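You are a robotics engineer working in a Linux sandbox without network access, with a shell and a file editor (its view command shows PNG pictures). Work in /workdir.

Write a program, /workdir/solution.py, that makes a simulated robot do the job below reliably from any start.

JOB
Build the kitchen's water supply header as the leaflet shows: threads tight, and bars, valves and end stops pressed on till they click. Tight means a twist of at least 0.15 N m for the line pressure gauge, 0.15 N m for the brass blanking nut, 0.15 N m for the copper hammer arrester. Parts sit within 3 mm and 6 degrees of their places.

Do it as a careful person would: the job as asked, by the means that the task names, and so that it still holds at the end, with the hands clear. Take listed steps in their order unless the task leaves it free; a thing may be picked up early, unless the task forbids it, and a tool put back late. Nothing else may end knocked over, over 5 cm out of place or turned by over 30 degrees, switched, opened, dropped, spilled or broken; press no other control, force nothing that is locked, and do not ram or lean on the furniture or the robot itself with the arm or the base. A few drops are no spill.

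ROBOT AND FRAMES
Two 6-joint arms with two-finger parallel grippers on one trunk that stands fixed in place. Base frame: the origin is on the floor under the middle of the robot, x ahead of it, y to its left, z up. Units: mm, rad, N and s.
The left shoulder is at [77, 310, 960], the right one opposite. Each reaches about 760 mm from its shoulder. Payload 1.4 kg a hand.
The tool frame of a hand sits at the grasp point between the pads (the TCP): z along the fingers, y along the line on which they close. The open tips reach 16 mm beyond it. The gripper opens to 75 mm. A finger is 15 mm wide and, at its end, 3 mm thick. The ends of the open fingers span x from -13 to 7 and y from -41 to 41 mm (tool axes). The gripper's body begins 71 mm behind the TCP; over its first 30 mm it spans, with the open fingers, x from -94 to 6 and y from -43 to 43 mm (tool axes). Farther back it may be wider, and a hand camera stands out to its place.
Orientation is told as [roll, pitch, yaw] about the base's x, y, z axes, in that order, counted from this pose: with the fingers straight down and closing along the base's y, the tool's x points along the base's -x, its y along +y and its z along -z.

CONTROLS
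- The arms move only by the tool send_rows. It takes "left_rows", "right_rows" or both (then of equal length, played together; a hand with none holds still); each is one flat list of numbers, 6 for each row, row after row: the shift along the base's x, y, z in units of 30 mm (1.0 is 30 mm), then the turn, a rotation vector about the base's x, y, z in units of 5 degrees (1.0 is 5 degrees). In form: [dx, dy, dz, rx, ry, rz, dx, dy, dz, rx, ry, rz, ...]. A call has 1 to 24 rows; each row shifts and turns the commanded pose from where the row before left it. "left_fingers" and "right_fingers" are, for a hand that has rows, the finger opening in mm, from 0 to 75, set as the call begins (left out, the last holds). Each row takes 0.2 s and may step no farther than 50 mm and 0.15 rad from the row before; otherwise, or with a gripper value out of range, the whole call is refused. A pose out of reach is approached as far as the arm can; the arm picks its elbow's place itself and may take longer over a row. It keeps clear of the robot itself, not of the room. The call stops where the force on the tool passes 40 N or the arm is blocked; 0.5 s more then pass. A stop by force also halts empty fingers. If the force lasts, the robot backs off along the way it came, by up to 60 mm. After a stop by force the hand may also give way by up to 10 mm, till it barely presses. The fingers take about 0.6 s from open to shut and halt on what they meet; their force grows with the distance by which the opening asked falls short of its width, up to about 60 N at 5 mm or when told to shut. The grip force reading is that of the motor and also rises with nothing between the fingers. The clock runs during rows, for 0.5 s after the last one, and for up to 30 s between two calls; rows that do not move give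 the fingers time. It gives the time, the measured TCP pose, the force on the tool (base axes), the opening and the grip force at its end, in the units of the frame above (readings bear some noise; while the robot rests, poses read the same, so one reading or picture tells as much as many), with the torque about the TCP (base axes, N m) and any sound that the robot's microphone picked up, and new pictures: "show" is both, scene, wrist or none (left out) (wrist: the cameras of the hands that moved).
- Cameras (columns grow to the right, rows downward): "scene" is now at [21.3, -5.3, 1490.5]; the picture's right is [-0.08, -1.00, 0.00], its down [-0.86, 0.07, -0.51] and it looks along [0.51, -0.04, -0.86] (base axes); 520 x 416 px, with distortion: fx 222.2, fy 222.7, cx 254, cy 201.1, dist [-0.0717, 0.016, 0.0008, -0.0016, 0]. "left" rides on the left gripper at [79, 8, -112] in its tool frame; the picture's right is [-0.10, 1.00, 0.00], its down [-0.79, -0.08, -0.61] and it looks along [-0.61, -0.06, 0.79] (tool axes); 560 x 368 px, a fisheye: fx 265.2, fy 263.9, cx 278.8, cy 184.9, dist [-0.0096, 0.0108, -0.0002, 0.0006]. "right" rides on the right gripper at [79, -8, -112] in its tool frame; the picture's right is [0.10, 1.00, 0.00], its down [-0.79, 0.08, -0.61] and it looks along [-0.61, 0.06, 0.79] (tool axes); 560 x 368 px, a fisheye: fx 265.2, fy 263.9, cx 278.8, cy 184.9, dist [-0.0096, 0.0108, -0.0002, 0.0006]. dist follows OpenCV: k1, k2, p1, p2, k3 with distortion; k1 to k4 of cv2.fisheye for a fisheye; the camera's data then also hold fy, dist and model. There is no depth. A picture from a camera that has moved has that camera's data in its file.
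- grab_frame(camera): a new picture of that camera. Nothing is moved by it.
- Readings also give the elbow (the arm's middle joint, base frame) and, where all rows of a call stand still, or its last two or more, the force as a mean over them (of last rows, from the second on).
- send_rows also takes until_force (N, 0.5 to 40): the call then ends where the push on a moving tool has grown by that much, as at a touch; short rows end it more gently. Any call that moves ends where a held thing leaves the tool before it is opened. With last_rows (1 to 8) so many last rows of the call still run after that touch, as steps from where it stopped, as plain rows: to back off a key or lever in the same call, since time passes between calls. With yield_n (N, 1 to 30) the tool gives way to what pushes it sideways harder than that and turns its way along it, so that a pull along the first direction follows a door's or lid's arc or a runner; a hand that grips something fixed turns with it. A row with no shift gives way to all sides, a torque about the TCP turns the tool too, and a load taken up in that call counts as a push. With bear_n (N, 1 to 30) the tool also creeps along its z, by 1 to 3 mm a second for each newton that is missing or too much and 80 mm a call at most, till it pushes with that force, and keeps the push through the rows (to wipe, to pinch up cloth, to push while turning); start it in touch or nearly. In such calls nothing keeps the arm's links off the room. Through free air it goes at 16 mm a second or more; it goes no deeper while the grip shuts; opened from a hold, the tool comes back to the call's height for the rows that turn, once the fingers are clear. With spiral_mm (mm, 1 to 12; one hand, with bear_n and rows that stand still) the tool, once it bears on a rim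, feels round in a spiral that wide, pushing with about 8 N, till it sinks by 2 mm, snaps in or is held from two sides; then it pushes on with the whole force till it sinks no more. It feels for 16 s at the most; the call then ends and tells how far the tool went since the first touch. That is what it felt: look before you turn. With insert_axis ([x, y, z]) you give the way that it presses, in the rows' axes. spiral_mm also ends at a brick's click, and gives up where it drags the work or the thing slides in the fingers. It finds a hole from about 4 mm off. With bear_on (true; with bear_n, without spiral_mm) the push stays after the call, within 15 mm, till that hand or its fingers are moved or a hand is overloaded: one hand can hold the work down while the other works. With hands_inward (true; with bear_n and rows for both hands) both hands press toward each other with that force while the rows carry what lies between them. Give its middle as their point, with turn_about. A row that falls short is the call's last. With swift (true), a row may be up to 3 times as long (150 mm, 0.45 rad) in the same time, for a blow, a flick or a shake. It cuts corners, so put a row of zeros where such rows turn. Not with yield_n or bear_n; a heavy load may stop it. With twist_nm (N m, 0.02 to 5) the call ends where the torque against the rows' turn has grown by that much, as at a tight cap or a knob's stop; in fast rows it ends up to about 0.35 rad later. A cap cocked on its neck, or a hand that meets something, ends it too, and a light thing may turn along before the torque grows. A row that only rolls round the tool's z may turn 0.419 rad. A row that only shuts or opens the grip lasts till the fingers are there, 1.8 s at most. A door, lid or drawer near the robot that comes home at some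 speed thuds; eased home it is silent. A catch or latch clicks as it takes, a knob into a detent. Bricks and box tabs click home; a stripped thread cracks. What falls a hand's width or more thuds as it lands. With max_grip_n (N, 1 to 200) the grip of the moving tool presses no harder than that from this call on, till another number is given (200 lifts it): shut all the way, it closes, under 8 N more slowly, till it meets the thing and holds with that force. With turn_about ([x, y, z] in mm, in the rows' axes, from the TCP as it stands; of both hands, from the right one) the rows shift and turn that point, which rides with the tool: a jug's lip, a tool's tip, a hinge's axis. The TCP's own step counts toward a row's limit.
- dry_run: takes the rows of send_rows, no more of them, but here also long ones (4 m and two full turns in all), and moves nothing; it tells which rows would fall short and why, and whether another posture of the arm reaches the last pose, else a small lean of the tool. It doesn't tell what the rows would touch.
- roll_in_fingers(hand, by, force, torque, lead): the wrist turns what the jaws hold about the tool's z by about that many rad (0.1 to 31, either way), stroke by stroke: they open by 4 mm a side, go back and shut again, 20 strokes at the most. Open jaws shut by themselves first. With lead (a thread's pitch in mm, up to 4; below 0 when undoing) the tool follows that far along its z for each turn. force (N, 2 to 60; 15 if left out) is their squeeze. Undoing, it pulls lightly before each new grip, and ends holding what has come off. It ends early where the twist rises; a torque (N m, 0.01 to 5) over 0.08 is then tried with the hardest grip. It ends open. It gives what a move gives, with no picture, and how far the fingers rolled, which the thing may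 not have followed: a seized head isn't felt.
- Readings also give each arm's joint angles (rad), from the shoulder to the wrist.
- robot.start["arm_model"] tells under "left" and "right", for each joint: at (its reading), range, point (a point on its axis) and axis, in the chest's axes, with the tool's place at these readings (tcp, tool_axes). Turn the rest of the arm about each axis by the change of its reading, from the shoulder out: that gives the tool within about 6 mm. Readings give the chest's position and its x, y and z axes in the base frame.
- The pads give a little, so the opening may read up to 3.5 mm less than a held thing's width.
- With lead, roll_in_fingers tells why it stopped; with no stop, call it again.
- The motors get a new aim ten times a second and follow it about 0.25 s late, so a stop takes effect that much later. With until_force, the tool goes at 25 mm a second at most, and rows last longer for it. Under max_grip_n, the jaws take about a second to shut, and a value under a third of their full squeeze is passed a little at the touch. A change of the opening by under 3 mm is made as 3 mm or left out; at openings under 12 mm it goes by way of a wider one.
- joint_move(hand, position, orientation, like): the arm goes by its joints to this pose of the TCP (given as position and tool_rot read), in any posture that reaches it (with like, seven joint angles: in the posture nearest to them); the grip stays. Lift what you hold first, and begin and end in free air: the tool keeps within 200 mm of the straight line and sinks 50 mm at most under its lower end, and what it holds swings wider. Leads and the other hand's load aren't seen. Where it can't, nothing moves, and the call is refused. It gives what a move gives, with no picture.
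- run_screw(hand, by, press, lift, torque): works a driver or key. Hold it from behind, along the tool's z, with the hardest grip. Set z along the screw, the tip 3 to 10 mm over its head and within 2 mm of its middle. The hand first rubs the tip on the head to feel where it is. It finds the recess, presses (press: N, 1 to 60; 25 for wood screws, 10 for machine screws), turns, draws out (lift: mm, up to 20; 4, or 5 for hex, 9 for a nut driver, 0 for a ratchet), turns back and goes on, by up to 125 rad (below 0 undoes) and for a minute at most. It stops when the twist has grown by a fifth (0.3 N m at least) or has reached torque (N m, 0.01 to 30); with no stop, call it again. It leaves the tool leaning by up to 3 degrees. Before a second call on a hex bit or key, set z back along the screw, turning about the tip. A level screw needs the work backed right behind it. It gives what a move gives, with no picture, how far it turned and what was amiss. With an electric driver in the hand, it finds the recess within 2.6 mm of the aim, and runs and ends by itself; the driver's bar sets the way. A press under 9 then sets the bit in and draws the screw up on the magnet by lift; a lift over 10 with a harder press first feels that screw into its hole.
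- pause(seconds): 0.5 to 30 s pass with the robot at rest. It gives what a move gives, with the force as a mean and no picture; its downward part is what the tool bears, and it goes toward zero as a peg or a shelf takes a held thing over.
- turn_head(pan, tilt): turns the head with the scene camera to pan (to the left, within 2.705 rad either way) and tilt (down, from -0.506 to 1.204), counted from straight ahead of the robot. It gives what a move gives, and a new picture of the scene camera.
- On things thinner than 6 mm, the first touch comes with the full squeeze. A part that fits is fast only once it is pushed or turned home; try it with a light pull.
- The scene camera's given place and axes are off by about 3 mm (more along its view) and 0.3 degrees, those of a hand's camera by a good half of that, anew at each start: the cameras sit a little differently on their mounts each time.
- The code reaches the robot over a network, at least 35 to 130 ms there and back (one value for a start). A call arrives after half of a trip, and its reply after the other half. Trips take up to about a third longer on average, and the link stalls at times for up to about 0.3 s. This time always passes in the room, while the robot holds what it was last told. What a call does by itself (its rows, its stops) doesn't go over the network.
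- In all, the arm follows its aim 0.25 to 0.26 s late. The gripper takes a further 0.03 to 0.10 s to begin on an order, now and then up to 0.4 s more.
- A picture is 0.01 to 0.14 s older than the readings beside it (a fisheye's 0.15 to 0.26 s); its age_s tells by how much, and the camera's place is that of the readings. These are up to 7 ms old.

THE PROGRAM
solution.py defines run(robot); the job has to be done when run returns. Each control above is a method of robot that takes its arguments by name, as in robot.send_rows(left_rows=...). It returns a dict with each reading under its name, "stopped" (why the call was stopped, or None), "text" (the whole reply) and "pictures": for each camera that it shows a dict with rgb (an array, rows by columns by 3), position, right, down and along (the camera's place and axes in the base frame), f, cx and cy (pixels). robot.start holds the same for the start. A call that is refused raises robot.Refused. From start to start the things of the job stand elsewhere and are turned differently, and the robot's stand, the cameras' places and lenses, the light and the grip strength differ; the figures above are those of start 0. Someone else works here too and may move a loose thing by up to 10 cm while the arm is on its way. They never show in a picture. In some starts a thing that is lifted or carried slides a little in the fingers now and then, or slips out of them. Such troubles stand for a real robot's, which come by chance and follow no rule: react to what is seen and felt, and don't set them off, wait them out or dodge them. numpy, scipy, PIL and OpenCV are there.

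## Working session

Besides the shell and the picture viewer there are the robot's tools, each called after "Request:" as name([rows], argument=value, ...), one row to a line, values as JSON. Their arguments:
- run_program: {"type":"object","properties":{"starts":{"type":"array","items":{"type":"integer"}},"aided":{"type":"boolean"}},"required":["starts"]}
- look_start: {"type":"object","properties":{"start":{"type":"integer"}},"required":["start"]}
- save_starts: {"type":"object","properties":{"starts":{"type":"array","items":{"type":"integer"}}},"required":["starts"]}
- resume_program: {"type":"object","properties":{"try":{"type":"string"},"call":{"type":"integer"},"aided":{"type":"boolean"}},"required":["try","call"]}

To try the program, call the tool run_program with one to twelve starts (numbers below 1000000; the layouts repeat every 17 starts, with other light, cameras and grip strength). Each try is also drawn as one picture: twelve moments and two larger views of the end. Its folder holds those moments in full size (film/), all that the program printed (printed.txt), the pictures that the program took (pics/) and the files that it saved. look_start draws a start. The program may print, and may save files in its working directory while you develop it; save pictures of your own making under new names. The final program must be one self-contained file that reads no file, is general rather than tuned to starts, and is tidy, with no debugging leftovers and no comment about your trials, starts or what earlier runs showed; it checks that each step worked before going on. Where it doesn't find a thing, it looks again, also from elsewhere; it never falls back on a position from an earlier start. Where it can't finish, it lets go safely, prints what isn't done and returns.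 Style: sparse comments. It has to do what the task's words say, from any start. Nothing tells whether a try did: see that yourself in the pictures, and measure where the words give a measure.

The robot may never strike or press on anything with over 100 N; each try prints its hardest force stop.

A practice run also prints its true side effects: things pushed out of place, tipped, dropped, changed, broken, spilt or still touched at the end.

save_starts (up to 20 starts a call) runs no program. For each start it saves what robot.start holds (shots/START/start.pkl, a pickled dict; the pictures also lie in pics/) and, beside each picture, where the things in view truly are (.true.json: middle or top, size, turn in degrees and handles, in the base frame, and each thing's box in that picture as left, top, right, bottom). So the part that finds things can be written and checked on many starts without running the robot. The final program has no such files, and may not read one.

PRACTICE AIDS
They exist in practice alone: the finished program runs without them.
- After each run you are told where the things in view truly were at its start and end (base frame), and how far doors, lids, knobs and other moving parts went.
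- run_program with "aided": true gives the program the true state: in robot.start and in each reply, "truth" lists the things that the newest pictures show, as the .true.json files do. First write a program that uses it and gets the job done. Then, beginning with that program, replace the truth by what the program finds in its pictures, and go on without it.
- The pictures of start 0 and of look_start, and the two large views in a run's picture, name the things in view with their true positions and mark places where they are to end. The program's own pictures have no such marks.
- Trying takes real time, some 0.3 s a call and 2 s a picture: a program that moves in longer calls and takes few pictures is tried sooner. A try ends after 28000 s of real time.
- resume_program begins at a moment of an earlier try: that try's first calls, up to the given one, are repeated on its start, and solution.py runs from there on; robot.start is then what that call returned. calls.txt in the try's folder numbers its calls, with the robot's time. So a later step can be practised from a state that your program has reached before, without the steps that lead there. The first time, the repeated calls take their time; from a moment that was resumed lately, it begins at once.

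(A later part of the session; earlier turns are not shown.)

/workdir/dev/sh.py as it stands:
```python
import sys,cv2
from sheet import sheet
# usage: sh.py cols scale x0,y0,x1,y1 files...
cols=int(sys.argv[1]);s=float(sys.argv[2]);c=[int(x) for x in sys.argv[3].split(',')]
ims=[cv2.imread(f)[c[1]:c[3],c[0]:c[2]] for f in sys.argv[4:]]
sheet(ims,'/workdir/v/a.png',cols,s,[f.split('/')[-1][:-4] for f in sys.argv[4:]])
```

```bash
cd /workdir && cat src/e_plan.py && cat src/g_find.py
```

```text
# ---------------------------------------------------------------- choosing grasps

PINCH, SHALLOW_PINCH, TIP, NIP = np.array([[-1, 0, 8], [1, 0, 11.5], [1.5, 0, 16], [8, 0, 19]])
YAWS = np.arange(36) * 10 * DEG
SPINS = np.array([upright(0, yaw) for yaw in YAWS])
TURNED = (np.arange(36)[:, None] + np.arange(36)) % 36
WIDTHS = dict(bar=15.4, nut=27, gauge=49.2, arrester=24.6, valve=26, pipe=15.4, stop=24.6)
HEIGHTS = dict(nut=(14, 17, 20), gauge=(39, 43), arrester=(45, 60, 75), valve=(40, 46, 52), pipe=(52, 60, 68), stop=(16, 20))
LYING_HEIGHTS = dict(nut=(11.5, 14, 17), gauge=(39, 43), arrester=(21, 33, 45, 60, 75, 88),
                     valve=(2, 15, 29, 40, 46, 53.6, 56), pipe=(7, 20, 37, 52, 60, 68), stop=(13, 16, 20))
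THREADED, KEYED = ("nut", "gauge", "arrester"), ("bar", "valve")


def stands(T):
    return T[2, 2] > 0.95


def lies(T):
    return abs(T[2, 2]) < 0.7


def spin_between(A, B):
    """The turn about a thing's axis that brings one grasp of it nearest to another."""
    M = B[:3, :3] @ A[:3, :3].T
    return upright(0, np.arctan2(M[1, 0] - M[0, 1], M[0, 0] + M[1, 1]))


def would_roll(thing, T):
    """A valve that lies free rolls till its lever is level or lower."""
    return thing.kind == "valve" and not thing.holder and lies(T) and 0.15 < T[2, 0] < 0.75


def end_over_end(thing, T):
    return T @ pose(EZ * 2 * thing.shape.middle[2], rot(EX * np.pi))


def span(thing, grasp):
    """How wide a thing is between the pads: across it, or from end to end."""
    return 2 * thing.shape.middle[2] if abs(grasp[2, 1]) > 0.8 else WIDTHS[thing.kind]


def hides_lever(arm, thing, grasps, degrees):
    """Only from the front does the hand's camera tell well how a valve's lever is turned."""
    return (thing.kind == "valve") & (unit((grasps @ arm.given_mount)[..., :2, 3])[..., 0] < np.cos(degrees * DEG))


def pinch_points(thing, standing):
    """Where the pads may take a thing, and what speaks against each place."""
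    if thing.kind == "bar":
        return [((PORTS[i], 0, 41), 0) for i in (1, 2) if FITTINGS[thing.colour][i] == "valve"]
    if standing:
        return [((0, 0, z), 0.25 * i * i) for i, z in enumerate(HEIGHTS[thing.kind])]
    return [((0, 0, z), float(not 3 < z < 2 * thing.shape.middle[2] - 3)) for z in LYING_HEIGHTS[thing.kind]]


def over_stroke(costs, steps):
    """The worst cost on a clockwise stroke of so many yaw steps."""
    return costs[..., (np.arange(36)[:, None] - np.arange(steps + 1)) % 36].max(-1)


def best(costs):
    return np.unravel_index(costs.argmin(), costs.shape)


class Grasps:
    """The ways to hold a thing, each at all yaws around it, with a cost for each."""

    def __init__(self, thing, standing):
        tilts = np.arange(0, 76, 5) if standing else np.arange(-180, 180, 7.5)
        pinches = [(PINCH, 0)] + [(SHALLOW_PINCH, 1 if standing else 2)] * (not standing or thing.kind in ("nut", "stop"))
        ways = [(pose(point) @ SPINS @ tool_pose(0, 0, tilt * DEG) @ pose(-pinch), cost + more)
                for point, cost in pinch_points(thing, standing) for pinch, more in pinches for tilt in tilts]
        if not standing and thing.kind in ("valve", "stop", "nut"):
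            ways += [(pose(EZ * thing.shape.middle[2]) @ SPINS @ pose(R=rot(EX * way * np.pi / 2) @ FINGERS_DOWN) @ pose(-pinch), 1 + more)
                     for way in (1, -1) for pinch, more in pinches + [(TIP, 6), (NIP, 12)]]
        self.poses = np.array([poses for poses, _ in ways])
        self.widths = np.array([span(thing, G) for G in self.poses[:, 0]])
        hands = {width: [hand_shape(width + spare) for spare in (5, 16)] for width in set(self.widths)}
        room = np.array([np.min([hand.distance((thing.shape.skin - G[:, None, :3, 3]) @ G[:, :3, :3]) for hand in hands[width]], (0, 2))
                         for G, width in zip(self.poses, self.widths)])
        self.base = np.where(room > 0.3, np.array([cost for _, cost in ways])[:, None], np.inf)

    def around(self, arm, T, relief):
        """What speaks against each grasp of a thing at this pose, from the reach and the room there."""
        tools = T @ self.poses
        tilt, lean = np.arccos(np.clip(-tools[..., 2, 2], -1, 1)), abs(tools[..., 2, 1])
        ease, room, able = np.zeros(tilt.shape), np.zeros(tilt.shape), (tilt < 76 * DEG) & (lean < 0.45)
        ease[able] = np.minimum(arm.ease(tools[able]), arm.ease(pose(EZ * 35) @ tools[able]) + 2)
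        for width in set(self.widths):
            able = (ease > 1) & (self.widths == width)[:, None]
            room[able] = arm.room(tools[able], relief, hand_points(width + 7, arm.sign))
        awkward = 0.2 * tilt ** 2 + 8 * lean ** 2
        awkward += 30 * sum(norm((tools - barred) * [50, 50, 50, 1], axis=(-2, -1)) < 22 for barred in arm.barred)
        with np.errstate(divide="ignore"):
            return (5 / np.maximum(ease - 1, 0)) ** 2 + (4 / np.maximum(room, 0)) ** 2 + awkward


class Leg:
    """One trip of a thing in one hand; it ends at the thing's place or at a rest on the way."""

    def __init__(self, cost, start, arm, grasp, end, final):
        self.cost, self.start, self.arm, self.grasp, self.end, self.final = cost, start, arm, grasp, end, final


def rests(thing, board, relief, any_way):
    """Free places on the bench where a thing can be left for a new grasp, each with a cost for every spin about its axis."""
    def free(poses, footprint):
        points = np.array([apply(T, footprint) for T in poses])
        x, y, _ = np.moveaxis(points - board.p, -1, 0)
        clear = (relief.over(points)[..., -1] < board.p[2] - 16) & (x > -228) & (abs(y) < 530)
        return list(itertools.compress(poses, clear.all(1)))

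    def thinned(poses, count):
        return poses[::len(poses) // count + 1]

    if thing.kind == "bar":
        poses = [upright(board.p + [x, y, -18], yaw) for x in (-205, -170, -135, -70) for y in range(-510, 511, 60) for yaw in YAWS[::3]]
        return [(T, np.where(YAWS > 0, np.inf, 0)) for T in thinned(free(poses, thing.shape.skin), 60)]
    poses = [upright(board.p + [x, y, -18]) for x in (-150, -190) for y in range(-160, 161, 40)]
    spots = free(poses, RING * WIDTHS[thing.kind] * 0.7)
    if not any_way:
        return [(T, np.zeros(36)) for T in spots]
    found = [(T, np.zeros(36)) for T in thinned(spots, 6)]
    if thing.kind in ("valve", "stop", "nut", "gauge") and thing.T[2, 2] < -0.7:
        found += [(end_over_end(thing, T), np.zeros(36)) for T in thinned(spots, 4)]
    on_side = pose(EZ * WIDTHS[thing.kind] / 2, rot(EY * np.pi / 2)) @ pose(-EZ * thing.shape.middle[2])
    beds = free(poses, RING * thing.shape.reach) or free([shifted(T, -19 * EX) for T in poses], RING * 37)
    for spot, yaw in itertools.product(thinned(beds, 3), YAWS[::3]):
        T = spot @ upright(0, yaw) @ on_side
        rolls = (abs((T @ SPINS)[:, 2, 0] + 0.17) > 0.2) & (thing.kind == "valve")
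        found.append((T, np.where(rolls, np.inf, 1 + np.sin(yaw) ** 2)))
    return found


def first_leg(arms, thing, starts, grasps, goal, board, relief, toll):
    """The first trip on the cheapest way from one of the starts to the goal, by rests that each cost a toll."""
    def costs(T):
        return np.array([grasps.around(arm, T, relief) for arm in arms], np.float32)

    taking, stations = np.array([grasps.base + costs(T) for T in starts]), []
    spins = np.where((YAWS > 0) & (thing.kind in KEYED), np.inf, 0)
    eyes = (goal @ grasps.poses @ arms[0].given_mount)[..., :3, 3]
    blind = 30 * hides_lever(arms[0], thing, grasps.poses, 44) + 1.5 * relief.hides(apply(goal, EZ * 22), eyes)
    ends = [(goal, over_stroke(costs(goal), 3 * (thing.kind in THREADED)) + blind, spins)]
    for count in range(5):
        onward = np.min([(table[..., TURNED[:, left < np.inf]] + left[left < np.inf]).min(-1, initial=np.inf)
                         for _, table, left in ends], 0)
        if count == 4 or (taking + onward).min() < 1 + toll * (count + 1):
            break
        stations = stations or [(T, costs(T), extra) for T, extra in rests(thing, board, relief, not stands(thing.T))]
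        leaving = (grasps.base + onward).astype(np.float32)
        useful = np.isfinite(leaving).any(-1)
        ends[1:] = [(T, table, toll + extra + (table[useful][:, TURNED] + leaving[useful][:, None]).min((0, 2), initial=np.inf))
                    for T, table, extra in stations]
    start, a, n, i = best(taking + onward)
    end, spin = best(np.array([table[a, n, TURNED[i]] + left for _, table, left in ends]))
    return Leg((taking + onward).min(), starts[start], arms[a], grasps.poses[n, i], ends[end][0] @ SPINS[spin], end == 0)


def better_spots(arms, thing, grasps, board, relief):
    """The free shifts along the ground that bring a thing to where it can be gripped; the best first."""
    middle, skin, found = apply(thing.T, thing.shape.middle), thing.shape.skin, []
    core = apply(thing.T, skin - 10 * (skin - thing.shape.middle) / np.ptp(skin, axis=0))
    for way in RING:
        level = bottom = apply(thing.T, skin)[:, 2].min()
        for length in range(5, 116, 5):
            ground = relief.over(core + way * length)[:, 0].max()
            if ground > level + 4 or (middle + way * length - board.p)[0] < -190:
                break
            level = min(level, ground)
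            if length in (25, 60, 115):
                T = shifted(thing.T, way * length + EZ * (level - bottom))
                found.append((min((grasps.base + grasps.around(arm, T, relief)).min() for arm in arms) + length / 40, way * length))
    return [shift for cost, shift in sorted(found, key=lambda spot: spot[0]) if cost < np.inf]


def raking(arms, thing, shift, relief, relief_without):
    """The cost, the arm, the pose behind a thing and the sweep by which shut fingers best give it this shift."""
    middle, skin, way = apply(thing.T, thing.shape.middle), apply(thing.T, thing.shape.skin), unit(shift)
    behind = middle - way * ((middle - skin) @ way).max()
    places = np.array(list(itertools.product((7, 12, 18, 26), (-4, 0, 4))))
    turns = np.array([tool_pose(0, yaw, tilt * DEG) @ pose(R=rot(EX * lean * DEG)) @ pose(-TIP)
                      for yaw in YAWS[::2] for tilt in range(-48, 73, 12) for lean in range(-45, 46, 15)])
    starts = np.concatenate([pose(behind - way * back + EZ * up) @ turns for back, up in places])
    sweeps = np.repeat([pose(shift + way * (back - 4)) - pose() for back, _ in places], len(turns), 0)
    choices = []
    for arm in arms:
        hand = hand_points(7, arm.sign)
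        leeway = np.min([arm.ease(tools) for tools in (starts, starts + sweeps, pose(EZ * 25) @ starts)], 0)
        for part in np.r_[0, np.linspace(1, 0.1, 10)]:
            able = leeway > 1
            leeway[able] = np.minimum(leeway[able], arm.room((starts + part * sweeps)[able], relief_without if part else relief, hand))
        costs = np.where(leeway > 1, 30 / np.maximum(leeway, 1) + np.repeat(places @ [0.2, 0.3], len(turns)) + 2 * starts[:, 2, 2], np.inf)
        choices.append((costs.min(), arm, starts[costs.argmin()], sweeps[costs.argmin(), :3, 3]))
    return min(choices, key=lambda choice: choice[0])
# ---------------------------------------------------------------- finding

GRID = np.stack(np.meshgrid(np.arange(250, 790, 5.0), np.arange(-680, 681, 5.0), [0], indexing="ij"), -1).reshape(-1, 3)
FLATS = ("board", "tray")
HEAD_VIEWS = ((0, 0.95), (0.3, 1.1), (-0.3, 0.85))
BOARD_VIEWS = ((-60, 90, 172, -30, 12), (10, 60, 142, -55, 42), (30, 70, 122, 5, 42), (-20, 10, 102, -25, 30), (-170, 130, 122, -45, 5))
TRAY_VIEWS = ((40, -10, 150, -30, 35), (30, 30, 150, 30, 30), (-70, 20, 150, 0, 5), (-140, -40, 130, 25, 0), (-110, 90, 130, -30, 5))
SLOTS = list(zip(np.linspace(-112, 112, 5), ("red", "blue", "blue", "red", "blue")))
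TRAY_SEATS = (
    [("bar", "red", upright([10, 70, 0.5])), ("arrester", "", upright([84.3, -2, 0.4]))]
    + [("stop", "", upright([x, -72, 0.4])) for x, _ in SLOTS],
    [("bar", "blue", upright([10.3, -70.3, 0.6]))]
    + [("valve", colour, upright([x + 0.4, 2, 0.4], -np.pi / 2)) for x, colour in SLOTS]
    + [("pipe", colour, upright([x, 68, 0])) for x, colour in SLOTS])


def attitudes(thing):
    """The ways in which a thing may rest, with its first mark over the origin."""
    yaws = np.arange(-12, 13, 4) * DEG if thing.kind in FLATS else YAWS if thing.kind == "bar" else [0]
    turns = [rot(EZ * yaw) for yaw in yaws]
    if thing.kind == "bar":
        turns += [turn @ rot(EX * side * np.pi / 2) for turn in turns for side in (1, -1)]
    elif thing.kind not in FLATS:
        tips, yaws = ((66, 90), YAWS[::3]) if thing.kind == "gauge" else ((90,), YAWS[:18:3])
        turns += [rot(EZ * yaw) @ rot(EY * tip * DEG) @ rot(EZ * np.pi / 2) for yaw in yaws for tip in tips]
        turns += [rot(EX * np.pi)] * (thing.kind == "gauge")
    return [pose([*-(R @ thing.shape.marks[0][1])[:2], -(thing.shape.corners @ R[2]).min()], R) for R in turns]


def variants(thing, T):
    """The poses that fill about the same room as this one."""
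    spins = dict(bar=YAWS[::18], valve=YAWS[::3], nut=YAWS[:6:3], gauge=YAWS[:6:3], arrester=YAWS[:6:3]).get(thing.kind, [0])
    one_way = thing.kind in ("valve", "gauge", "bar") or thing.kind == "arrester" and stands(T)
    poses = [end @ upright(0, spin) for end in ([T] if one_way else [T, end_over_end(thing, T)]) for spin in spins]
    return [T for T in poses if not would_roll(thing, T)]


class Colours:
    """What a shot shows of each paint, outside of the things that are known."""

    def __init__(self, shot, world):
        self.shot, self.view, self.maps = shot, inverse(shot.camera()[0]), {}
        self.open = np.ones(shot.rgb.shape[:2], np.uint8)
        for _, shape, T in world.scenery(shot):
            for corners, (_, paint, *_) in zip(shape.parts, shape.solids):
                X = apply(T, (corners[:, None] + corners).reshape(-1, 3) / 2 if len(corners) == 8 else corners)
                if paint not in (PAINT["wood"], PAINT["green"]) and (X[:, 2] > 5).any():
                    cv2.fillConvexPoly(self.open, cv2.convexHull(np.round(shot.lens.project(X[X[:, 2] > 5])).astype(np.int32)), 0)
        self.open = cv2.erode(self.open, np.ones((3, 3), np.uint8))
        self.tints = cv2.GaussianBlur(colour_features(shot.rgb), (0, 0), 1.5 if shot.arm else 0.6)
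        seen, rows, columns = self.pixels(GRID[::7] + EZ * BENCH_HEIGHT)
        around = self.tints[rows[seen], columns[seen]]
        around = around[norm(around - TINTS[PAINT["bench"]], axis=1) < 0.3]
        self.bench = np.median(np.vstack([around, TINTS[PAINT["bench"]]]), 0)

    def pixels(self, points):
        X = apply(self.view, points)
        uv = self.shot.lens.project(X)
        seen = self.shot.shows(uv) & (X[..., 2] > 5)
        columns, rows = np.moveaxis(np.round(uv * seen[..., None]).astype(int), -1, 0)
        return seen & (self.open[rows, columns] > 0), rows, columns

    def likeness(self, paint, points):
        if paint not in self.maps:
            neutral = paint in (PAINT["white"], PAINT["black"])
            weights = np.float32([1, 1, 1 if neutral else 0.3])
            want, step = (TINTS[paint] - TINTS[PAINT["bench"]]) * weights, (self.tints - self.bench) * weights
            along = step @ unit(want)
            self.maps[paint] = (np.clip(2 * along / norm(want) - 0.3, 0, 1)
                                * np.clip(5 * along / (norm(step, axis=2) + 1e-6) - 3.6, 0, 1)).astype(np.float32)
            if neutral:
                greenness = -self.tints[..., 0] - np.minimum(self.tints[..., 1], 0)
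                self.maps[paint] *= np.clip(2 - 13 * greenness, 0, 1)
        seen, rows, columns = self.pixels(points)
        return np.array([self.maps[paint][rows, columns] * seen, seen])


def colour_votes(thing, colours, floor):
    """Poses of a thing for which the shots show its paints, each with a score; the best first."""
    def score(marks, T, cells):
        like, seen = sum(np.max([c.likeness(paint, cells + apply(T, point)) for paint in paints], 0)
                         for c in colours for paints, point in marks)
        return like / (seen + 0.5 * len(marks))

    marks, votes, likely = thing.shape.marks, [], {}
    halo = [(marks[0][0], point) for point in RING[::3] * (thing.shape.reach + 15)]
    for number, T in enumerate(attitudes(thing)):
        height = round(apply(T, marks[0][1])[2] / 4)
        if height not in likely:
            first = score(marks[:1], T, floor)
            likely[height] = floor[np.argsort(-first)[:min(1500, (first > 0.1).sum())]]
        cells = likely[height]
        scores = score(marks, T, cells) - score(halo, pose(apply(T, thing.shape.middle) * [1, 1, 0]), cells)
        votes += [(s, number, shifted(T, cell)) for s, cell in zip(scores, cells) if s > 0.12]
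    return sorted(votes, key=lambda vote: -vote[0])


def candidates(thing, colours, floor):
    """The best poses of a thing by colour, spot by spot."""
    votes = colour_votes(thing, colours, floor)
    middles = np.reshape([apply(T, thing.shape.middle)[:2] for *_, T in votes], (-1, 2))
    left = np.ones(len(votes), bool)
    while left.any():
        top = left.argmax()
        near = left & (norm(middles - middles[top], axis=1) < max(22, 0.7 * thing.shape.reach))
        left &= ~near
        poses = {}
        for i in np.flatnonzero(near):
            if votes[i][0] > 0.7 * votes[top][0]:
                poses.setdefault(votes[i][1], votes[i][2])
        yield apply(votes[top][2], thing.shape.middle), list(poses.values())


def merit(sightings):
    return sum(s.held - 0.3 * s.count for s in sightings)


def convincing(sightings):
    return [s for s in sightings if s.held > 0.35 * s.count]


def new_thing(kind, colour="", frame=None):
    return Thing(kind, colour, SHAPES[kind](colour) if colour else SHAPES[kind](), frame)


class Finder(Hands):
    def __init__(self, robot):
        super().__init__(robot)
        self.elusive = set()

    def floor(self):
        """The grid of spots, each at the height of the bench, tray, board or bar there."""
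        x, y, _ = (GRID - self.board.p).T
        grid = GRID[(x > -255) & (x < np.where(abs(y) < 455, 150, 230)) & (abs(y) < 600)] + EZ * BENCH_HEIGHT
        for flat in (t for t in self.world.things if t.kind in FLATS or t.kind == "bar" and stands(t.T)):
            corner = flat.shape.parts[0].max(0)
            grid[(abs(apply(inverse(flat.T), grid)) < corner)[:, :2].all(1), 2] = flat.p[2] + corner[2]
        return grid

    def find_flat(self, shots, kind, shape, seats=()):
        """Finds the board or a tray in the last overview; a tray comes with the parts that it should hold."""
        world, shot, fits = self.world, shots[-1], []
        spots = candidates(Thing(kind, "", shape), [Colours(shot, world)], GRID + EZ * BENCH_HEIGHT)
        for _, (T, *_) in itertools.islice(spots, 3):
            things = [Thing(kind, "", shape, world.add(Frame(T), spread([12, 12, 0.7], [0.05, 0.05, 3])))]
            for part, colour, seat in seats:
                link = things[0].frame, lever(T[:3, :3] @ seat[:3, 3])
                doubt = spread([0.8, 0.8, 0.3], [0.1, 0.1, 0.3 if part == "bar" else 15])
                things.append(new_thing(part, colour, world.add(Frame(T @ seat), doubt, [link])))
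            fits.append((things, world.match([shot], things, (3, 1.5))))
        things, sightings = max(fits, key=lambda fit: merit(fit[1]), default=((), ()))
        self.trace("flat", things[0], [round(quality(f[1]) * 100) for f in fits])
        if quality(sightings) > 0.35:
            world.things += things
            world.accept(convincing(sightings))
        self.settle(shots)
        return quality(sightings) > 0.35

    def learn(self, shot, widths=()):
        """Learns from the known things in a shot. If they fit badly without a search, the shot is placed by them alone."""
        world = self.world
        found = world.match([shot], world.things, widths)
        if not widths and quality(found) < 0.5 and sum(s.count for s in found) > 50:
            shot.mount = world.add(Frame(shot.mount.value), spread(5, 0.1), [(shot.mount, np.eye(6))])
            found = world.match([shot], world.things, (6, 3, 1.5))
        world.accept(convincing(found))

    def review(self, shots):
        """Fits everything to all these shots anew, and drops the parts that they don't show."""
        world = self.world
        found = [s for shot in shots for s in world.match([shot], world.things)]
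        for thing in world.things[:]:
            q = quality([s for s in found if s.thing is thing and s.shot.arm])
            self.trace("review", thing, round(q * 100))
            if thing.kind not in FLATS and q < 0.42:
                world.things.remove(thing)
        world.sightings = []
        world.accept([s for s in convincing(found) if s.thing in world.things])
        self.settle(shots)

    def survey(self):
        """Finds the board and the trays, and learns the arms' errors from close views of them."""
        for arm in self.arms:
            arm.follow([shifted(arm.T, EZ * max(0, 950 - arm.T[2, 3])), arm.home])
        flats = [("board", board_shape()), *(("tray", tray_shape(i), TRAY_SEATS[i]) for i in (0, 1))]
        shots = []
        for view in HEAD_VIEWS:
            if flats:
                shots.append(self.overview(*view))
            while flats and self.find_flat(shots, *flats[0]):
                flats.pop(0)
        if flats:
            raise Trouble(f"a {flats[0][0]} is nowhere in sight")
        trays = [t for t in self.world.things if t.kind == "tray"]
        for arm in self.arms:
            tray = max(trays, key=lambda t: arm.sign * t.p[1])
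            for middle, views in ((self.board.p, BOARD_VIEWS), (tray.p, TRAY_VIEWS)):
                for x, y, z, yaw, tilt in views:
                    poses = (tool_pose(middle + [x, arm.sign * y, z], arm.sign * yaw * DEG, t * DEG) for t in range(tilt, 66, 5))
                    for T in itertools.islice((T for T in poses if arm.ease(T) > 7), 1):
                        arm.follow([T], rest=1)
                        shots.append(self.shoot(arm))
                        self.learn(shots[-1], (6, 3, 1.5))
            arm.follow([arm.home])
        self.review(shots)
        return shots

    def viewpoints(self, point):
        """An arm, and two poses from which its camera has a close, free view of a point."""
        relief = self.relief()
        ways = np.array(list(itertools.product((0, 45, 90), np.arange(0, 51, 5) * DEG, YAWS)))
        poses = np.array([tool_pose(point, yaw, tilt) @ pose([-20, 0, -100 - 25 * tilt - extra]) for extra, tilt, yaw in ways])
        choices = []
        for arm in self.arms:
            eyes = (poses @ arm.given_mount)[:, :3, 3]
            costs = ways[:, 0] / 60 + ways[:, 1] ** 2 + 3 * relief.hides(point, eyes)
            costs[(arm.ease(poses) < 3) | (arm.room(poses, relief, arm.skin(75)) < 15)] = np.inf
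            first = costs.argmin()
            again = costs + 3 * np.maximum(1 - norm(eyes - eyes[first], axis=1) / 150, 0)
            choices.append((costs.min() + again.min(), arm, poses[[first, again.argmin()]]))
        cost, arm, views = min(choices, key=lambda choice: choice[0])
        return arm, views if np.isfinite(cost) else []

    def close_shots(self, point, count=2):
        arm, views = self.viewpoints(point)
        shots = []
        for T in views[:count]:
            self.clear_for(arm)
            arm.go(T, self.relief(), 75)
            shots.append(self.shoot(arm))
            self.learn(shots[-1])
        return shots

    def fit(self, thing, poses, shots, widths):
        """Fits a thing's outline from each of these poses; gives the best pose, its frame and its sightings."""
        fits = []
        for T in poses:
            if abs(T[2, 2]) > 0.99 and thing.kind != "bar":
                doubt = spread([3, 3, 0.7], [0.3, 0.3, 15])
            else:
                arm = lever(-T[:3, :3] @ thing.shape.middle)
                doubt = arm @ spread([4, 4, 3], 5 if thing.kind == "bar" else 12) @ arm.T
            thing.frame = self.world.add(Frame(T), doubt)
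            found = self.world.match(shots, [thing], widths)
            fits.append((found[0].shot.camera()[0] @ found[0].T if found else T, thing.frame, found))
        return max(fits, key=lambda fit: merit(fit[2]))

    def make_out(self, thing, poses, shots):
        T, *_ = self.fit(thing, poses, shots, (3, 1.5))
        return self.fit(thing, variants(thing, T), shots, (1.5,))[1:]

    def clashes(self, thing):
        """Whether a thing would lie inside others, as only a pipe does in its rack or its valve."""
        points = apply(thing.T, 0.75 * thing.shape.skin + 0.25 * thing.shape.middle)
        others = [t for t in self.world.things if thing.kind != "pipe" or t.kind not in ("tray", "valve")]
        return np.mean(np.min([t.shape.distance(apply(inverse(t.T), points)) for t in others], 0) < -2.5) > 0.08

    def take_in(self, thing, poses, shots):
        """Tells if these close shots show the thing at one of these poses, and takes it in if so."""
        thing.frame, found = self.make_out(thing, poses, shots)
        twin = dict(nut="stop", stop="nut").get(thing.kind)
        rival = self.make_out(new_thing(twin), poses, shots)[1] if twin and quality(found) > 0.46 else []
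        self.trace("examine", thing, thing.p, thing.T[:3, 2], len(poses), round(quality(found) * 100), round(merit(found)), round(merit(rival)), self.clashes(thing))
        least = 15 if thing in self.elusive else 28
        seen = quality(found) > 0.46 and merit(found) > max(merit(rival), least) and not self.clashes(thing)
        if seen:
            self.world.things.append(thing)
            self.world.accept(found)
        return seen

    def spots(self, thing, shots, point, radius, count):
        """The likeliest spots for a thing around a point, by the colours in these shots."""
        floor = self.floor()
        floor = floor[norm((floor - point)[:, :2], axis=1) < radius + thing.shape.reach]
        return list(itertools.islice(candidates(thing, [Colours(s, self.world) for s in shots], floor), count)) if shots else []

    def searches(self):
        """Sets of shots of the whole bench, each more thorough than the last."""
        for view in HEAD_VIEWS[:2]:
            for arm in self.arms:
                self.go_home(arm)
            yield [self.overview(*view)]
        for side, x in itertools.product((1, -1), (-160, 30)):
            yield [shot for y in (40, 200, 360, 500)
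                   for shot in self.close_shots(np.array([self.board.p[0] + x, side * y, BENCH_HEIGHT + 20]), 1)]

    def search(self, thing, shots, centre, radius):
        """Examines the likeliest spots for a thing: around the centre in these shots, and then everywhere."""
        tried = []
        for wide in itertools.chain([shots], self.searches()):
            for point, _ in self.spots(thing, wide, centre, radius, 3):
                if all(norm(point - other) > 20 for other in tried):
                    tried.append(point)
                    close = self.close_shots(point)
                    seen = any(self.take_in(thing, poses, close) for _, poses in self.spots(thing, close, point, 30, 2))
                    self.settle(shots)
                    if seen:
                        return
            radius = np.inf
        thing.frame = None
        self.elusive.add(thing)
        raise Trouble(f"the {thing.name} can't be found")

    def find(self, thing, shots=(), seat=None):
        """Looks for a thing: first where it was last seen, and on its seat if it may have dropped there."""
        axis = np.zeros(3)
        if thing.frame:
            last = thing.T
            axis, centre = last[:3, 2], apply(last, thing.shape.middle)
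            shots = self.close_shots(centre)
            guesses = [[last]]
            if norm((last - seat)[:2, 3]) < 30:
                guesses.append([shifted(seat, EZ * height) for height in np.arange(0, MATES[thing.kind][0] + 1, 3)])
            if not (shots and any(self.take_in(thing, poses, shots) for poses in guesses)):
                self.search(thing, shots, centre, 130)
        else:
            self.search(thing, shots, self.board.p, np.inf)
        # A valve looks alike at both ends; they are still known if it has only rolled or been shifted.
        if thing.kind == "valve" and abs(thing.T[:3, 2] @ axis) < 0.85:
            self.unknown_ends.add(thing)
        elif thing.kind == "valve" and thing.T[:3, 2] @ axis < 0:
            self.swap_ends(thing)
        self.settle(shots)
```

```bash
cd /workdir && cat src/f_work.py
```

```text
# ---------------------------------------------------------------- handling

# How far over its seat a part first meets its mate, and below what height it has surely slipped in.
MATES = dict(bar=(21, 17), valve=(18, 14.8), pipe=(21.5, 16), stop=(18, 13.5),
             nut=(11.4, 9.9), gauge=(11.4, 9.9), arrester=(11.4, 9.9))
PITCH = 1.5
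SEAT_OVER_VALVE = dict(pipe=36.5, stop=93.5)
# Where a mate may lie from the aim: along the line of sight, which a picture tells least well, and across it.
MISSES = np.array(list(itertools.product(np.arange(-15, 16) * 0.3, np.arange(-7, 8) * 0.3)))


class Lost(Trouble):
    """A thing isn't where it was thought to be."""

    def __init__(self, thing, how):
        super().__init__(f"the {thing.name} {how}")
        self.thing = thing


def orbit(T, centre, angle, step=8):
    count = int(abs(angle) / DEG / step + 0.99)
    return [upright(centre, a) @ pose(-centre) @ T for a in np.linspace(0, angle, count + 1)[1:]]


def downward(forces):
    return -np.outer(forces, np.eye(6)[2])


def offsets(thing, seat):
    """Where a part's foot, or both ends of a bar, lie from the seat."""
    points = np.outer((-120, 120) if thing.kind == "bar" else 0, EX)
    return apply(inverse(seat) @ thing.T, points) - points


def height_over(thing, seat):
    return offsets(thing, seat)[:, 2].max()


def mated(thing, seat):
    play = dict(bar=6, pipe=5, stop=10).get(thing.kind, 4)
    return (stands(thing.T) and norm(offsets(thing, seat)[:, :2], axis=1).max() < play
            and height_over(thing, seat) < MATES[thing.kind][1])


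def is_tight(twists):
    """Whether these twists beyond the free run, in N m, end well over what is asked."""
    return any(len(twists) >= count and np.mean(twists[-count:]) > least and twists[-1] > least
               for count, least in ((1, 0.4), (3, 0.27), (6, 0.19)))


def resting_doubts(thing):
    if thing.kind == "bar":
        return [spread([1, 1, 0.3], 0.3), spread([4, 4, 2], 2)]
    if abs(thing.T[2, 2]) > 0.95:
        return [spread([1, 1, 0.2], [0.3, 0.3, 2]), spread([4, 4, 1], [3, 3, 15])]
    arm = lever(-thing.T[:3, :3] @ thing.shape.middle)
    return [arm @ doubt @ arm.T for doubt in (spread([1, 1, 0.3], 2), spread([4, 4, 2], 8))]


def grip_doubt(arm, thing, slide, pivot, across):
    """A thing in the fingers may slide along the pads and pivot between them, but hardly move across them."""
    M = lever(thing.p - apply(arm.T, PINCH)) @ both(arm.T[:3, :3])
    return M @ spread([slide, across, slide], [across, pivot, across]) @ M.T


class Hands(Rig):
    def __init__(self, robot):
        super().__init__(robot)
        self.known_grasps, self.unknown_ends = {}, set()
        self.taken_from = self.planned_grasp = None

    @property
    def board(self):
        return self.world.things[0]

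    def go_home(self, arm):
        if norm(arm.T[:3, 3] - arm.home[:3, 3]) > 30:
            arm.go(arm.home, self.relief())

    def clear_for(self, arm):
        self.go_home(self.left if arm is self.right else self.right)

    def respin(self, thing, angle):
        turn = both(thing.T[:3, :3])
        self.rehome(thing, thing.holder, turn @ spread(0.2, [0.3, 0.3, 5]) @ turn.T)
        thing.frame.value = thing.frame.value @ upright(0, angle)

    def spot(self, shot, thing, doubts):
        """Tells if a shot shows a thing within one of these doubts about its pose, and learns from it."""
        frame, fits = thing.frame, []
        spins = (0, 20, 40) if thing.kind in THREADED else (0, 180) if thing.kind == "bar" and not thing.holder else (0,)
        for (level, doubt), spin in itertools.product(enumerate(doubts), spins):
            thing.frame = frame
            self.rehome(thing, thing.holder, doubt)
            if spin:
                self.respin(thing, spin * DEG)
            found = self.world.match([shot], [thing], (6, 3, 1.5) if level else (3, 1.5))
            fits.append((quality(found) - 0.05 * level - 0.02 * (spin > 0) - 0.03 * (spin > 90), thing.frame, found))
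            if spin == spins[-1] and max(quality(fit[2]) for fit in fits) > 0.58:
                break
        _, thing.frame, found = max(fits, key=lambda fit: fit[0])
        if quality(found) > 0.38:
            self.world.accept(found)
        else:
            thing.frame = frame
        self.trace("spot", thing, [round(100 * quality(fit[2])) for fit in fits])
        return quality(found) > 0.38

    def find_lever(self, shot, thing):
        """Turns a valve about its axis where a shot shows its lever elsewhere, or none where it is expected."""
        T, scenery, spins, scores = thing.frame.value, self.world.scenery(shot), np.arange(-1, 89) * 4 * DEG, []
        for spin in spins:
            thing.frame.value = T @ upright(0, spin)
            scores.append(Outline(shot, thing, scenery, 2).blackness() if spin == 0 or not would_roll(thing, thing.T) else -3)
        thing.frame.value, present = T, max(scores[:3])
        self.trace("lever", thing, spins[np.argmax(scores)] / DEG, max(scores), present)
        if max(scores) > present + 4 and (max(scores) > 6 or present < -3.5):
            self.respin(thing, spins[np.argmax(scores)])
            self.world.accept(self.world.match([shot], [thing], (3, 1.5)))

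    def get_bearings(self, shot, near):
        """Learns from the things around. Where they fit badly, the arm has strayed from its model and is placed anew."""
        arm, world = shot.arm, self.world
        found, base = world.match([shot], near), arm.base
        if quality(found) < 0.52:
            arm.base = world.add(Frame(base.value), spread(4, 0.1), [(base, np.eye(6))])
            again = world.match([shot], near, (6, 3, 1.5))
            self.trace("bearings", arm, round(100 * quality(found)), round(100 * quality(again)), sum(s.count for s in again))
            if quality(again) > max(quality(found) + 0.1, 0.5):
                found = again
            else:
                arm.base = base
        world.accept([s for s in found if s.held > 0.4 * s.count])

    def look(self, arm, doubts):
        """Takes a picture of the things that are in doubt and of what stands around. Tells if it shows the first."""
        shot = self.shoot(arm)
        self.get_bearings(shot, [t for t in self.world.things if t not in doubts and norm(t.p - arm.T[:3, 3]) < 200 + t.shape.reach])
        seen = [self.spot(shot, thing, levels) for thing, levels in doubts.items()]
        for thing in itertools.compress(doubts, seen):
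            if thing.kind == "valve":
                self.find_lever(shot, thing)
        self.settle()
        self.shown(shot, list(doubts))
        return seen[0]

    def grasps(self, thing):
        key = thing.name, stands(thing.T)
        if key not in self.known_grasps:
            self.known_grasps[key] = Grasps(thing, key[1])
        return self.known_grasps[key]

    def plan(self, thing, goal, toll=2):
        starts = [thing.T]
        if not stands(thing.T) and (thing in self.unknown_ends):
            starts.append(end_over_end(thing, thing.T))
        return first_leg(self.arms, thing, starts, self.grasps(thing), goal, self.board, self.relief([thing]), toll)

    def swap_ends(self, thing):
        self.attach(thing, thing, end_over_end(thing, thing.T), spread(0.1, 0.1))

    def opening(self, arm, thing, poses):
        """The finger gap that leaves the most room around a thing."""
        relief, width = self.relief([thing]), span(thing, inverse(thing.T) @ poses[0])
        spares = np.array([7, 10, 14, 18, 24, 30][:6 if stands(thing.T) else 4])
        fingers = [hand_points(width + spare, arm.sign)[:FINGER_POINTS] for spare in spares]
        room = np.minimum(spares / 2, [relief.clearance(carried(np.array(poses), points)).min() + 2 for points in fingers])
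        return min(75, width + spares[np.argmax(room + spares / 100)])

    def reach(self, arm, thing, grasp, gap):
        """Brings the open fingers around a thing, if a look from above it finds it in place."""
        self.clear_for(arm)
        relief, tool = self.relief(), thing.T @ grasp
        top = apply(thing.T, thing.shape.corners)[:, 2].max() - apply(tool, PINCH)[2]
        way = np.array(arm.way_out(tool, relief, arm.skin(gap), 3)[:max(4, int(top / 9) + 5)])
        arm.go(way[-1], relief, gap)
        if not self.look(arm, {thing: resting_doubts(thing)}):
            raise Lost(thing, "isn't where it was")
        if thing.kind not in KEYED or thing.kind == "valve" and lies(thing.T):
            grasp = spin_between(grasp, inverse(thing.T) @ tool) @ grasp
        way = [shifted(thing.T @ grasp, T[:3, 3] - tool[:3, 3]) for T in way[::-1]]
        if self.leeway(arm, way[-1], [thing]) < -1 or norm((way[-1] - tool)[:3, 3]) > 45:
            raise Trouble(f"the {thing.name} has to be taken another way")
        tool, way = way[-1], [T for T in way if arm.ease(T) > -3]
        arm.play_path(subdivide([arm.T, way[0]], 12, 6) + way[1:], rest=1, free=True)
        if not (arm.creep(tool, 1.4, point=PINCH) or arm.creep(tool, 2.2, 1, PINCH)):
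            arm.barred.append(tool)
            self.withdraw(arm, arm.T)
            raise Trouble(f"something is in the way at the {thing.name}")

    def take(self, arm, thing, grasp):
        self.reach(arm, thing, grasp, self.opening(arm, thing, [thing.T @ grasp]))
        arm.set_fingers(0)
        self.taken_from, self.planned_grasp = thing.T, grasp
        doubt = grip_doubt(arm, thing, 0.3, 0.5, 1.2) if stands(thing.T) else grip_doubt(arm, thing, 1, 2, 2)
        self.rehome(thing, arm, doubt + spread(0.01, [0.01, 0.01, 1.5]))
        self.check_grip(arm)

    def rake(self, thing):
        """Draws a thing that is hard to grip where it is to a better spot, if there is a way to."""
        relief, without = self.relief(), self.relief([thing])
        for shift in better_spots(self.arms, thing, self.grasps(thing), self.board, without):
            cost, arm, start, sweep = raking(self.arms, thing, shift, relief, without)
            if cost == np.inf:
                continue
            self.trace("rake", thing, arm.side, cost, shift, start[:3, 3], start[:3, 2], start[:3, 1])
            self.reach(arm, thing, inverse(thing.T) @ start, 0)
            start = arm.T
            for T in subdivide([start, shifted(start, sweep + 4 * unit(sweep))], 20, 5):
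                arm.follow([T], mm=5)
                if norm(arm.T[:3, 3] - T[:3, 3]) > 9:
                    break
            self.attach(thing, thing, shifted(thing.T, (arm.T - start)[:3, 3] * [1, 1, 0] + shift - sweep), spread(1, 1))
            self.withdraw(arm, shifted(arm.T, -4 * unit(shift)))
            raise Lost(thing, "had to be raked to another spot")

    def check_grip(self, arm):
        thing = arm.load
        if arm.gap < min(WIDTHS[thing.kind], span(thing, inverse(thing.frame.value))) - 7:
            self.rehome(thing, None, spread(1, 1))
            raise Lost(thing, "isn't in the fingers")

    def check_load(self, arm, others=()):
        self.check_grip(arm)
        thing = arm.load
        doubts = [grip_doubt(arm, thing, *level) for level in ((0.4, 0.5, 0.2), (5, 3, 0.7), (12, 12, 3))]
        if not self.look(arm, {thing: doubts, **dict(others)}):
            raise Trouble(f"the {thing.name} can't be made out in the fingers")

    def leaning(self, mate, seat):
        """The doubts about a pipe under an end stop's seat. Its lean is judged afresh at each look."""
        if mate.kind != "pipe":
            return {}
        foot = shifted(seat, EZ * (SEAT_OVER_VALVE["pipe"] - SEAT_OVER_VALVE["stop"]))
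        self.attach(mate, self.board, foot, spread(0.3, 0.1))
        return {mate: [spread(0.1, [1.5, 1.5, 1]), spread(0.3, [4, 4, 1])]}

    def release(self, arm, T):
        """Takes the force off the held thing, lets go of it and rises clear."""
        thing = arm.load
        arm.push(T, [0, 0, -WEIGHTS[thing.kind]], 2 + int(abs(arm.wrench[2]) / 5))
        gap = self.opening(arm, thing, [T])
        self.rehome(thing, None, spread(0.7, 1))
        arm.wrench = np.zeros(6)
        arm.set_fingers(gap)
        self.withdraw(arm, T)

    def withdraw(self, arm, T):
        way = arm.way_out(T, self.relief(), arm.skin(), 3)
        arm.play_path(way[1:] or way, rest=1, free=True)

    def holding(self, arm, T, height=0.0, aside=0.0):
        """The tool's pose that puts the held thing at this pose, or over it; a round thing may end turned."""
        grasp = inverse(arm.load.frame.value)
        if arm.load.kind not in KEYED:
            grasp = spin_between(grasp, self.planned_grasp) @ grasp
        return shifted(T, EZ * height + aside) @ grasp

    def leeway(self, arm, tools, without=()):
        """The lesser of the joints' ease and of the room around the hand, at each of these poses."""
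        return np.minimum(arm.ease(tools), arm.room(tools, self.relief(without), hand_points(arm.gap + 7 * arm.shut, arm.sign)))

    def set_down(self, arm, T):
        thing = arm.load
        arm.go(self.holding(arm, T, 14), self.relief())
        self.check_load(arm)
        if self.leeway(arm, self.holding(arm, T, 3)) < 0:
            raise Trouble(f"the {thing.name} sits badly in the fingers")
        self.land(arm, T)

    def land(self, arm, T):
        thing = arm.load
        arm.follow([self.holding(arm, T, 4)], mm=4, free=True)
        arm.play_path([self.holding(arm, T, h) for h in (2, 0, -1, -1)], downward([0, 0, 1, 2]))
        self.release(arm, self.holding(arm, T))
        T = T @ spin_between(inverse(thing.T), inverse(T))
        T = shifted(T, (apply(thing.T, thing.shape.middle) - apply(T, thing.shape.middle)) * [1, 1, 0])
        self.attach(thing, self.board, T, spread([1.2, 1.2, 0.4], [0.2, 0.2, 2]))
        if not self.look(arm, {thing: resting_doubts(thing)}):
            raise Lost(thing, "didn't stay where it was put")

    def put_away(self, arm):
        """Sets the held thing down wherever the present grip allows."""
        thing = arm.load
        choices = rests(thing, self.board, self.relief(), True) + [(self.taken_from, np.where(YAWS > 0, np.inf, 20))]
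        poses = np.array([T @ SPINS for T, _ in choices]).reshape(-1, 4, 4)
        tools = poses @ self.holding(arm, np.eye(4))
        costs = np.ravel([extra for _, extra in choices]) + 30 / np.maximum(self.leeway(arm, tools), 0.01) + tools[:, 2, 2]
        arm.go(self.holding(arm, poses[costs.argmin()], 14), self.relief())
        self.land(arm, poses[costs.argmin()])

    def descend(self, arm, T):
        """Comes straight down to where the held thing should meet its mate, and bears on it lightly."""
        arm.follow([shifted(T, EZ * 4)], mm=4, free=True)
        arm.creep(shifted(T, EZ * 4), point=arm.load.frame.value[:3, 3])
        if arm.load.kind == "bar":
            depths, forces = (-1.5, 1, 3, 5, 8, 10), (0, 0, 0.5, 1, 1, 1)
        else:
            depths, forces = (-1.5, 1, 1, 1, 1, 1), (0, 0, 1, 2.5, 4, 4)
        arm.play_path([shifted(T, -EZ * depth) for depth in depths], downward(forces), rest=1)
        if arm.load.kind == "pipe" and 1 < (T - arm.T)[2, 3] < 7:
            arm.push(shifted(T, -EZ), [0, 0, -8], 3, rest=1)

    def lower(self, arm, place, mate):
        """Brings the held thing down on its mate, trying the likeliest spots till it slips in."""
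        thing = arm.load
        lip, hover = MATES[thing.kind][0], 20 if thing.kind == "stop" else 11
        chances = np.exp(-0.5 * norm(MISSES / [1.6, 0.8], axis=1) ** 1.5)
        arm.go(self.holding(arm, place(), lip + hover), self.relief())
        for _ in range(14):
            self.check_load(arm, self.leaning(mate, place()))
            if self.leeway(arm, self.holding(arm, place(), 3)) < 0 or hides_lever(arm, thing, inverse(thing.frame.value), 62):
                raise Trouble(f"the {thing.name} sits badly in the fingers")
            sight = unit(thing.p - arm.stance.carry(arm.mount)[0][:3, 3])
            axes = rot(EZ * heading(sight))[:, :2]
            lean = (apply(mate.T, 2 * mate.shape.middle) - place()[:3, 3]) @ axes * [0, mate.kind == "pipe"]
            T = self.holding(arm, place(), lip, axes @ (MISSES[chances.argmax()] + lean))
            self.descend(arm, T)
            self.trace("lower", thing, _, axes @ (MISSES[chances.argmax()] + lean), difference(thing.T, place()))
            self.check_load(arm)
            self.trace("lower", thing, _, axes @ (MISSES[chances.argmax()] + lean), difference(thing.T, place()))
            if mated(thing, place()):
                return
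            # A picture tells the distance of a held thing poorly; the height at which it met the rim tells it better.
            error = lip + 0.4 - height_over(thing, place())
            if thing.kind != "bar" and 0.8 < abs(error) < 6:
                shift = 0.7 * error * sight / min(sight[2], -0.4)
                thing.frame.value = shifted(thing.frame.value, shift @ arm.T[:3, :3])
            landed = (thing.p - place()[:3, 3]) @ axes - lean
            chances *= 1 - 0.7 * np.exp(-0.5 * norm(MISSES - landed, axis=1) ** 2)
            arm.push(T, [0, 0, 0], 2)
            arm.follow([shifted(T, EZ * hover)], mm=6, free=True, rest=1)
        raise Trouble(f"the {thing.name} doesn't go in")

    def press(self, arm, place):
        """Pushes the held thing home, harder and harder till it clicks; a pipe only has to reach its stop."""
        thing, loose = arm.load, False
        if thing.kind == "bar" and thing not in self.clicked:
            arm.follow([self.holding(arm, place(), 8)], mm=4, free=True)
            self.check_load(arm)
            arm.creep(self.holding(arm, place(), 7), 1.0, point=thing.frame.value[:3, 3])
        T = self.holding(arm, place())
        try:
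            for force in (4, 9, 14, 19, 24, 28, 32):
                path = blend(arm.T, T, 3) + [T] * 2 if force == 4 else [T] * 3
                forces = np.linspace(-arm.wrench[2], force, len(path) + 1)[1:] if force > 4 else (1, 1, 1, 2.5, 4)
                arm.play_path(path, downward(forces), rest=1)
                self.trace("press", thing, force, arm.force, difference(thing.T, place()))
                height = height_over(thing, place())
                loose |= force == 9 and thing.kind == "valve" and height < 2.5
                if thing in self.clicked or thing.kind == "pipe" and force >= 9 or loose and force >= 19:
                    break
                if height < -10:
                    raise Trouble(f"the {thing.name} has missed its seat")
        except Stopped as stop:
            print(f"pressing the {thing.name}: {stop}")
        self.check_grip(arm)
        self.release(arm, T)

    def catch_thread(self, arm, place):
        """Gives the held part a first turn while bearing on it."""
        path = np.array(orbit(self.holding(arm, place(), height_over(arm.load, place())), place()[:3, 3], -60 * DEG, 6))
        path = path[:max(2, np.cumprod(self.leeway(arm, path) > 1.5).sum())]
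        arm.play_path(path, downward([4] * len(path)))
        self.check_load(arm)
        self.release(arm, path[-1])

    def best_stroke(self, thing, seat):
        grasps, relief, choices = self.grasps(thing), self.relief([thing]), []
        for arm in self.arms:
            costs = grasps.base + np.maximum(*(grasps.around(arm, upright(p), relief) for p in (thing.p, seat[:3, 3])))
            for steps in (3, 4, 6, 9, 12):
                stroke = over_stroke(costs, steps)
                choices.append((stroke.min() + 20 / steps, arm, grasps.poses[best(stroke)], YAWS[steps]))
        return min(choices, key=lambda choice: choice[0])[1:]

    def stroke(self, arm, start, centre, angle, twists, free_twist):
        """Grips and turns clockwise, noting the twist. Once the free twist is given, it goes in short pieces and ends where it is tight."""
        arm.set_fingers(0)
        # In a wide grip the twist rises faster, so its pieces are shorter.
        path = orbit(start, centre, -angle, 8 if free_twist is None else 4 if arm.gap < 40 else 2)
        for piece in [[start] + path] if free_twist is None else [path[i:i + 2] for i in range(0, len(path), 2)]:
            arm.play_path(piece, downward([3] * len(piece)))
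            twists.append(arm.torque[2] + cross(arm.T[:3, 3] - centre, arm.force)[2] / 1000)
            self.trace("turn", arm, difference(arm.T, piece[-1]), arm.torque[2] * 10, twists[-1] * 10, arm.force, arm.gap)
            if free_twist is not None and is_tight(np.array(twists) - free_twist):
                return piece[-1], True
        return path[-1], False

    def screw(self, thing, place):
        """Turns a part that has caught its thread, stroke by stroke, till it is tight twice in a row."""
        arm, grasp, angle = self.best_stroke(thing, place())
        height = height_over(thing, place())
        start = pose(place()[:3, 3] + EZ * height) @ grasp
        gap = self.opening(arm, thing, orbit(start, place()[:3, 3], -angle))
        self.trace("stroke", thing, arm.side, apply(grasp, PINCH), angle / DEG, gap)
        self.reach(arm, thing, inverse(thing.T) @ start, gap)
        free, last, lowest, idle, was_tight = [0.08], [], np.inf, 0, False
        for count in itertools.count(1):
            centre, free_twist = place()[:3, 3], min(np.median(free), 0.15)
            start = pose(centre + EZ * max(height, 0)) @ grasp
            arm.creep(start, 3, point=PINCH)
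            if height < 1:
                end, tight = self.stroke(arm, start, centre, angle, last, free_twist)
            else:
                end, tight = self.stroke(arm, start, centre, angle, free, None)
            turned = wrap(heading(start[:3, 1]) - heading(end[:3, 1]))
            arm.push(end, [0, 0, 0], 1, fingers=gap)
            arm.play_path([end] + orbit(end, centre, turned), rest=1, free=True)
            height, idle = height - PITCH * turned / (2 * np.pi), idle + turned
            thing.frame.value = upright([*thing.p[:2], centre[2] + height], heading(thing.T[:3, 0]) - turned)
            if count % 4 == 0 or height < 1.5:
                doubts = [spread([0.3, 0.3, 1], [1, 1, 15]), spread(2, [3, 3, 20])]
                if not self.look(arm, {thing: doubts}) or not mated(thing, place()):
                    raise Lost(thing, "has left its thread")
                height = height_over(thing, place())
                if height < lowest - 0.5:
                    lowest, idle = height, 0
            self.trace("screw", thing, count, height, int(tight), idle / DEG, np.median(free) * 10)
            if tight and was_tight or idle > 3.2 * np.pi:
                break
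            was_tight = tight
        self.withdraw(arm, start)
        if height > 1.2:
            raise Trouble(f"the {thing.name} doesn't run down its thread")
        if not tight:
            raise Trouble(f"the {thing.name} isn't tight yet")
        print(f"the {thing.name} is tight at {last[-1] - free_twist:.2f} N m")
```

```bash
cd /workdir && ls runs/054_start422/pics | grep png | grep -E '^1[01][0-9][0-9]_' | tr '\n' ' '; cd dev && python3 sh.py 4 0.8 0,0,560,368 $(ls ../runs/054_start422/pics/*.png | grep -E '/1(0[4-9]|1[0-9])[0-9]_')
```

```text
1004_right.png 1010_right.png 1013_right.png 1020_right.png 1026_right.png 1029_left.png 1034_left.png 1038_left.png 1045_left.png 1048_left.png 1057_left.png 1059_left.png 1061_left.png 1063_left.png 1065_left.png 1071_left.png 1077_left.png 1079_left.png 1084_left.png 1090_left.png 1092_left.png 1098_left.png 1101_left.png 1104_left.png 1107_left.png 1116_left.png 1118_left.png 1123_left.png 1128_left.png 1137_left.png 1139_left.png 1148_left.png 1150_left.png 1152_left.png 1154_left.png 1156_left.png 1162_left.png 1166_left.png 1173_left.png 1176_scene.png 1178_left.png 1180_left.png 1182_scene.png 1184_left.png 1186_left.png 
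```

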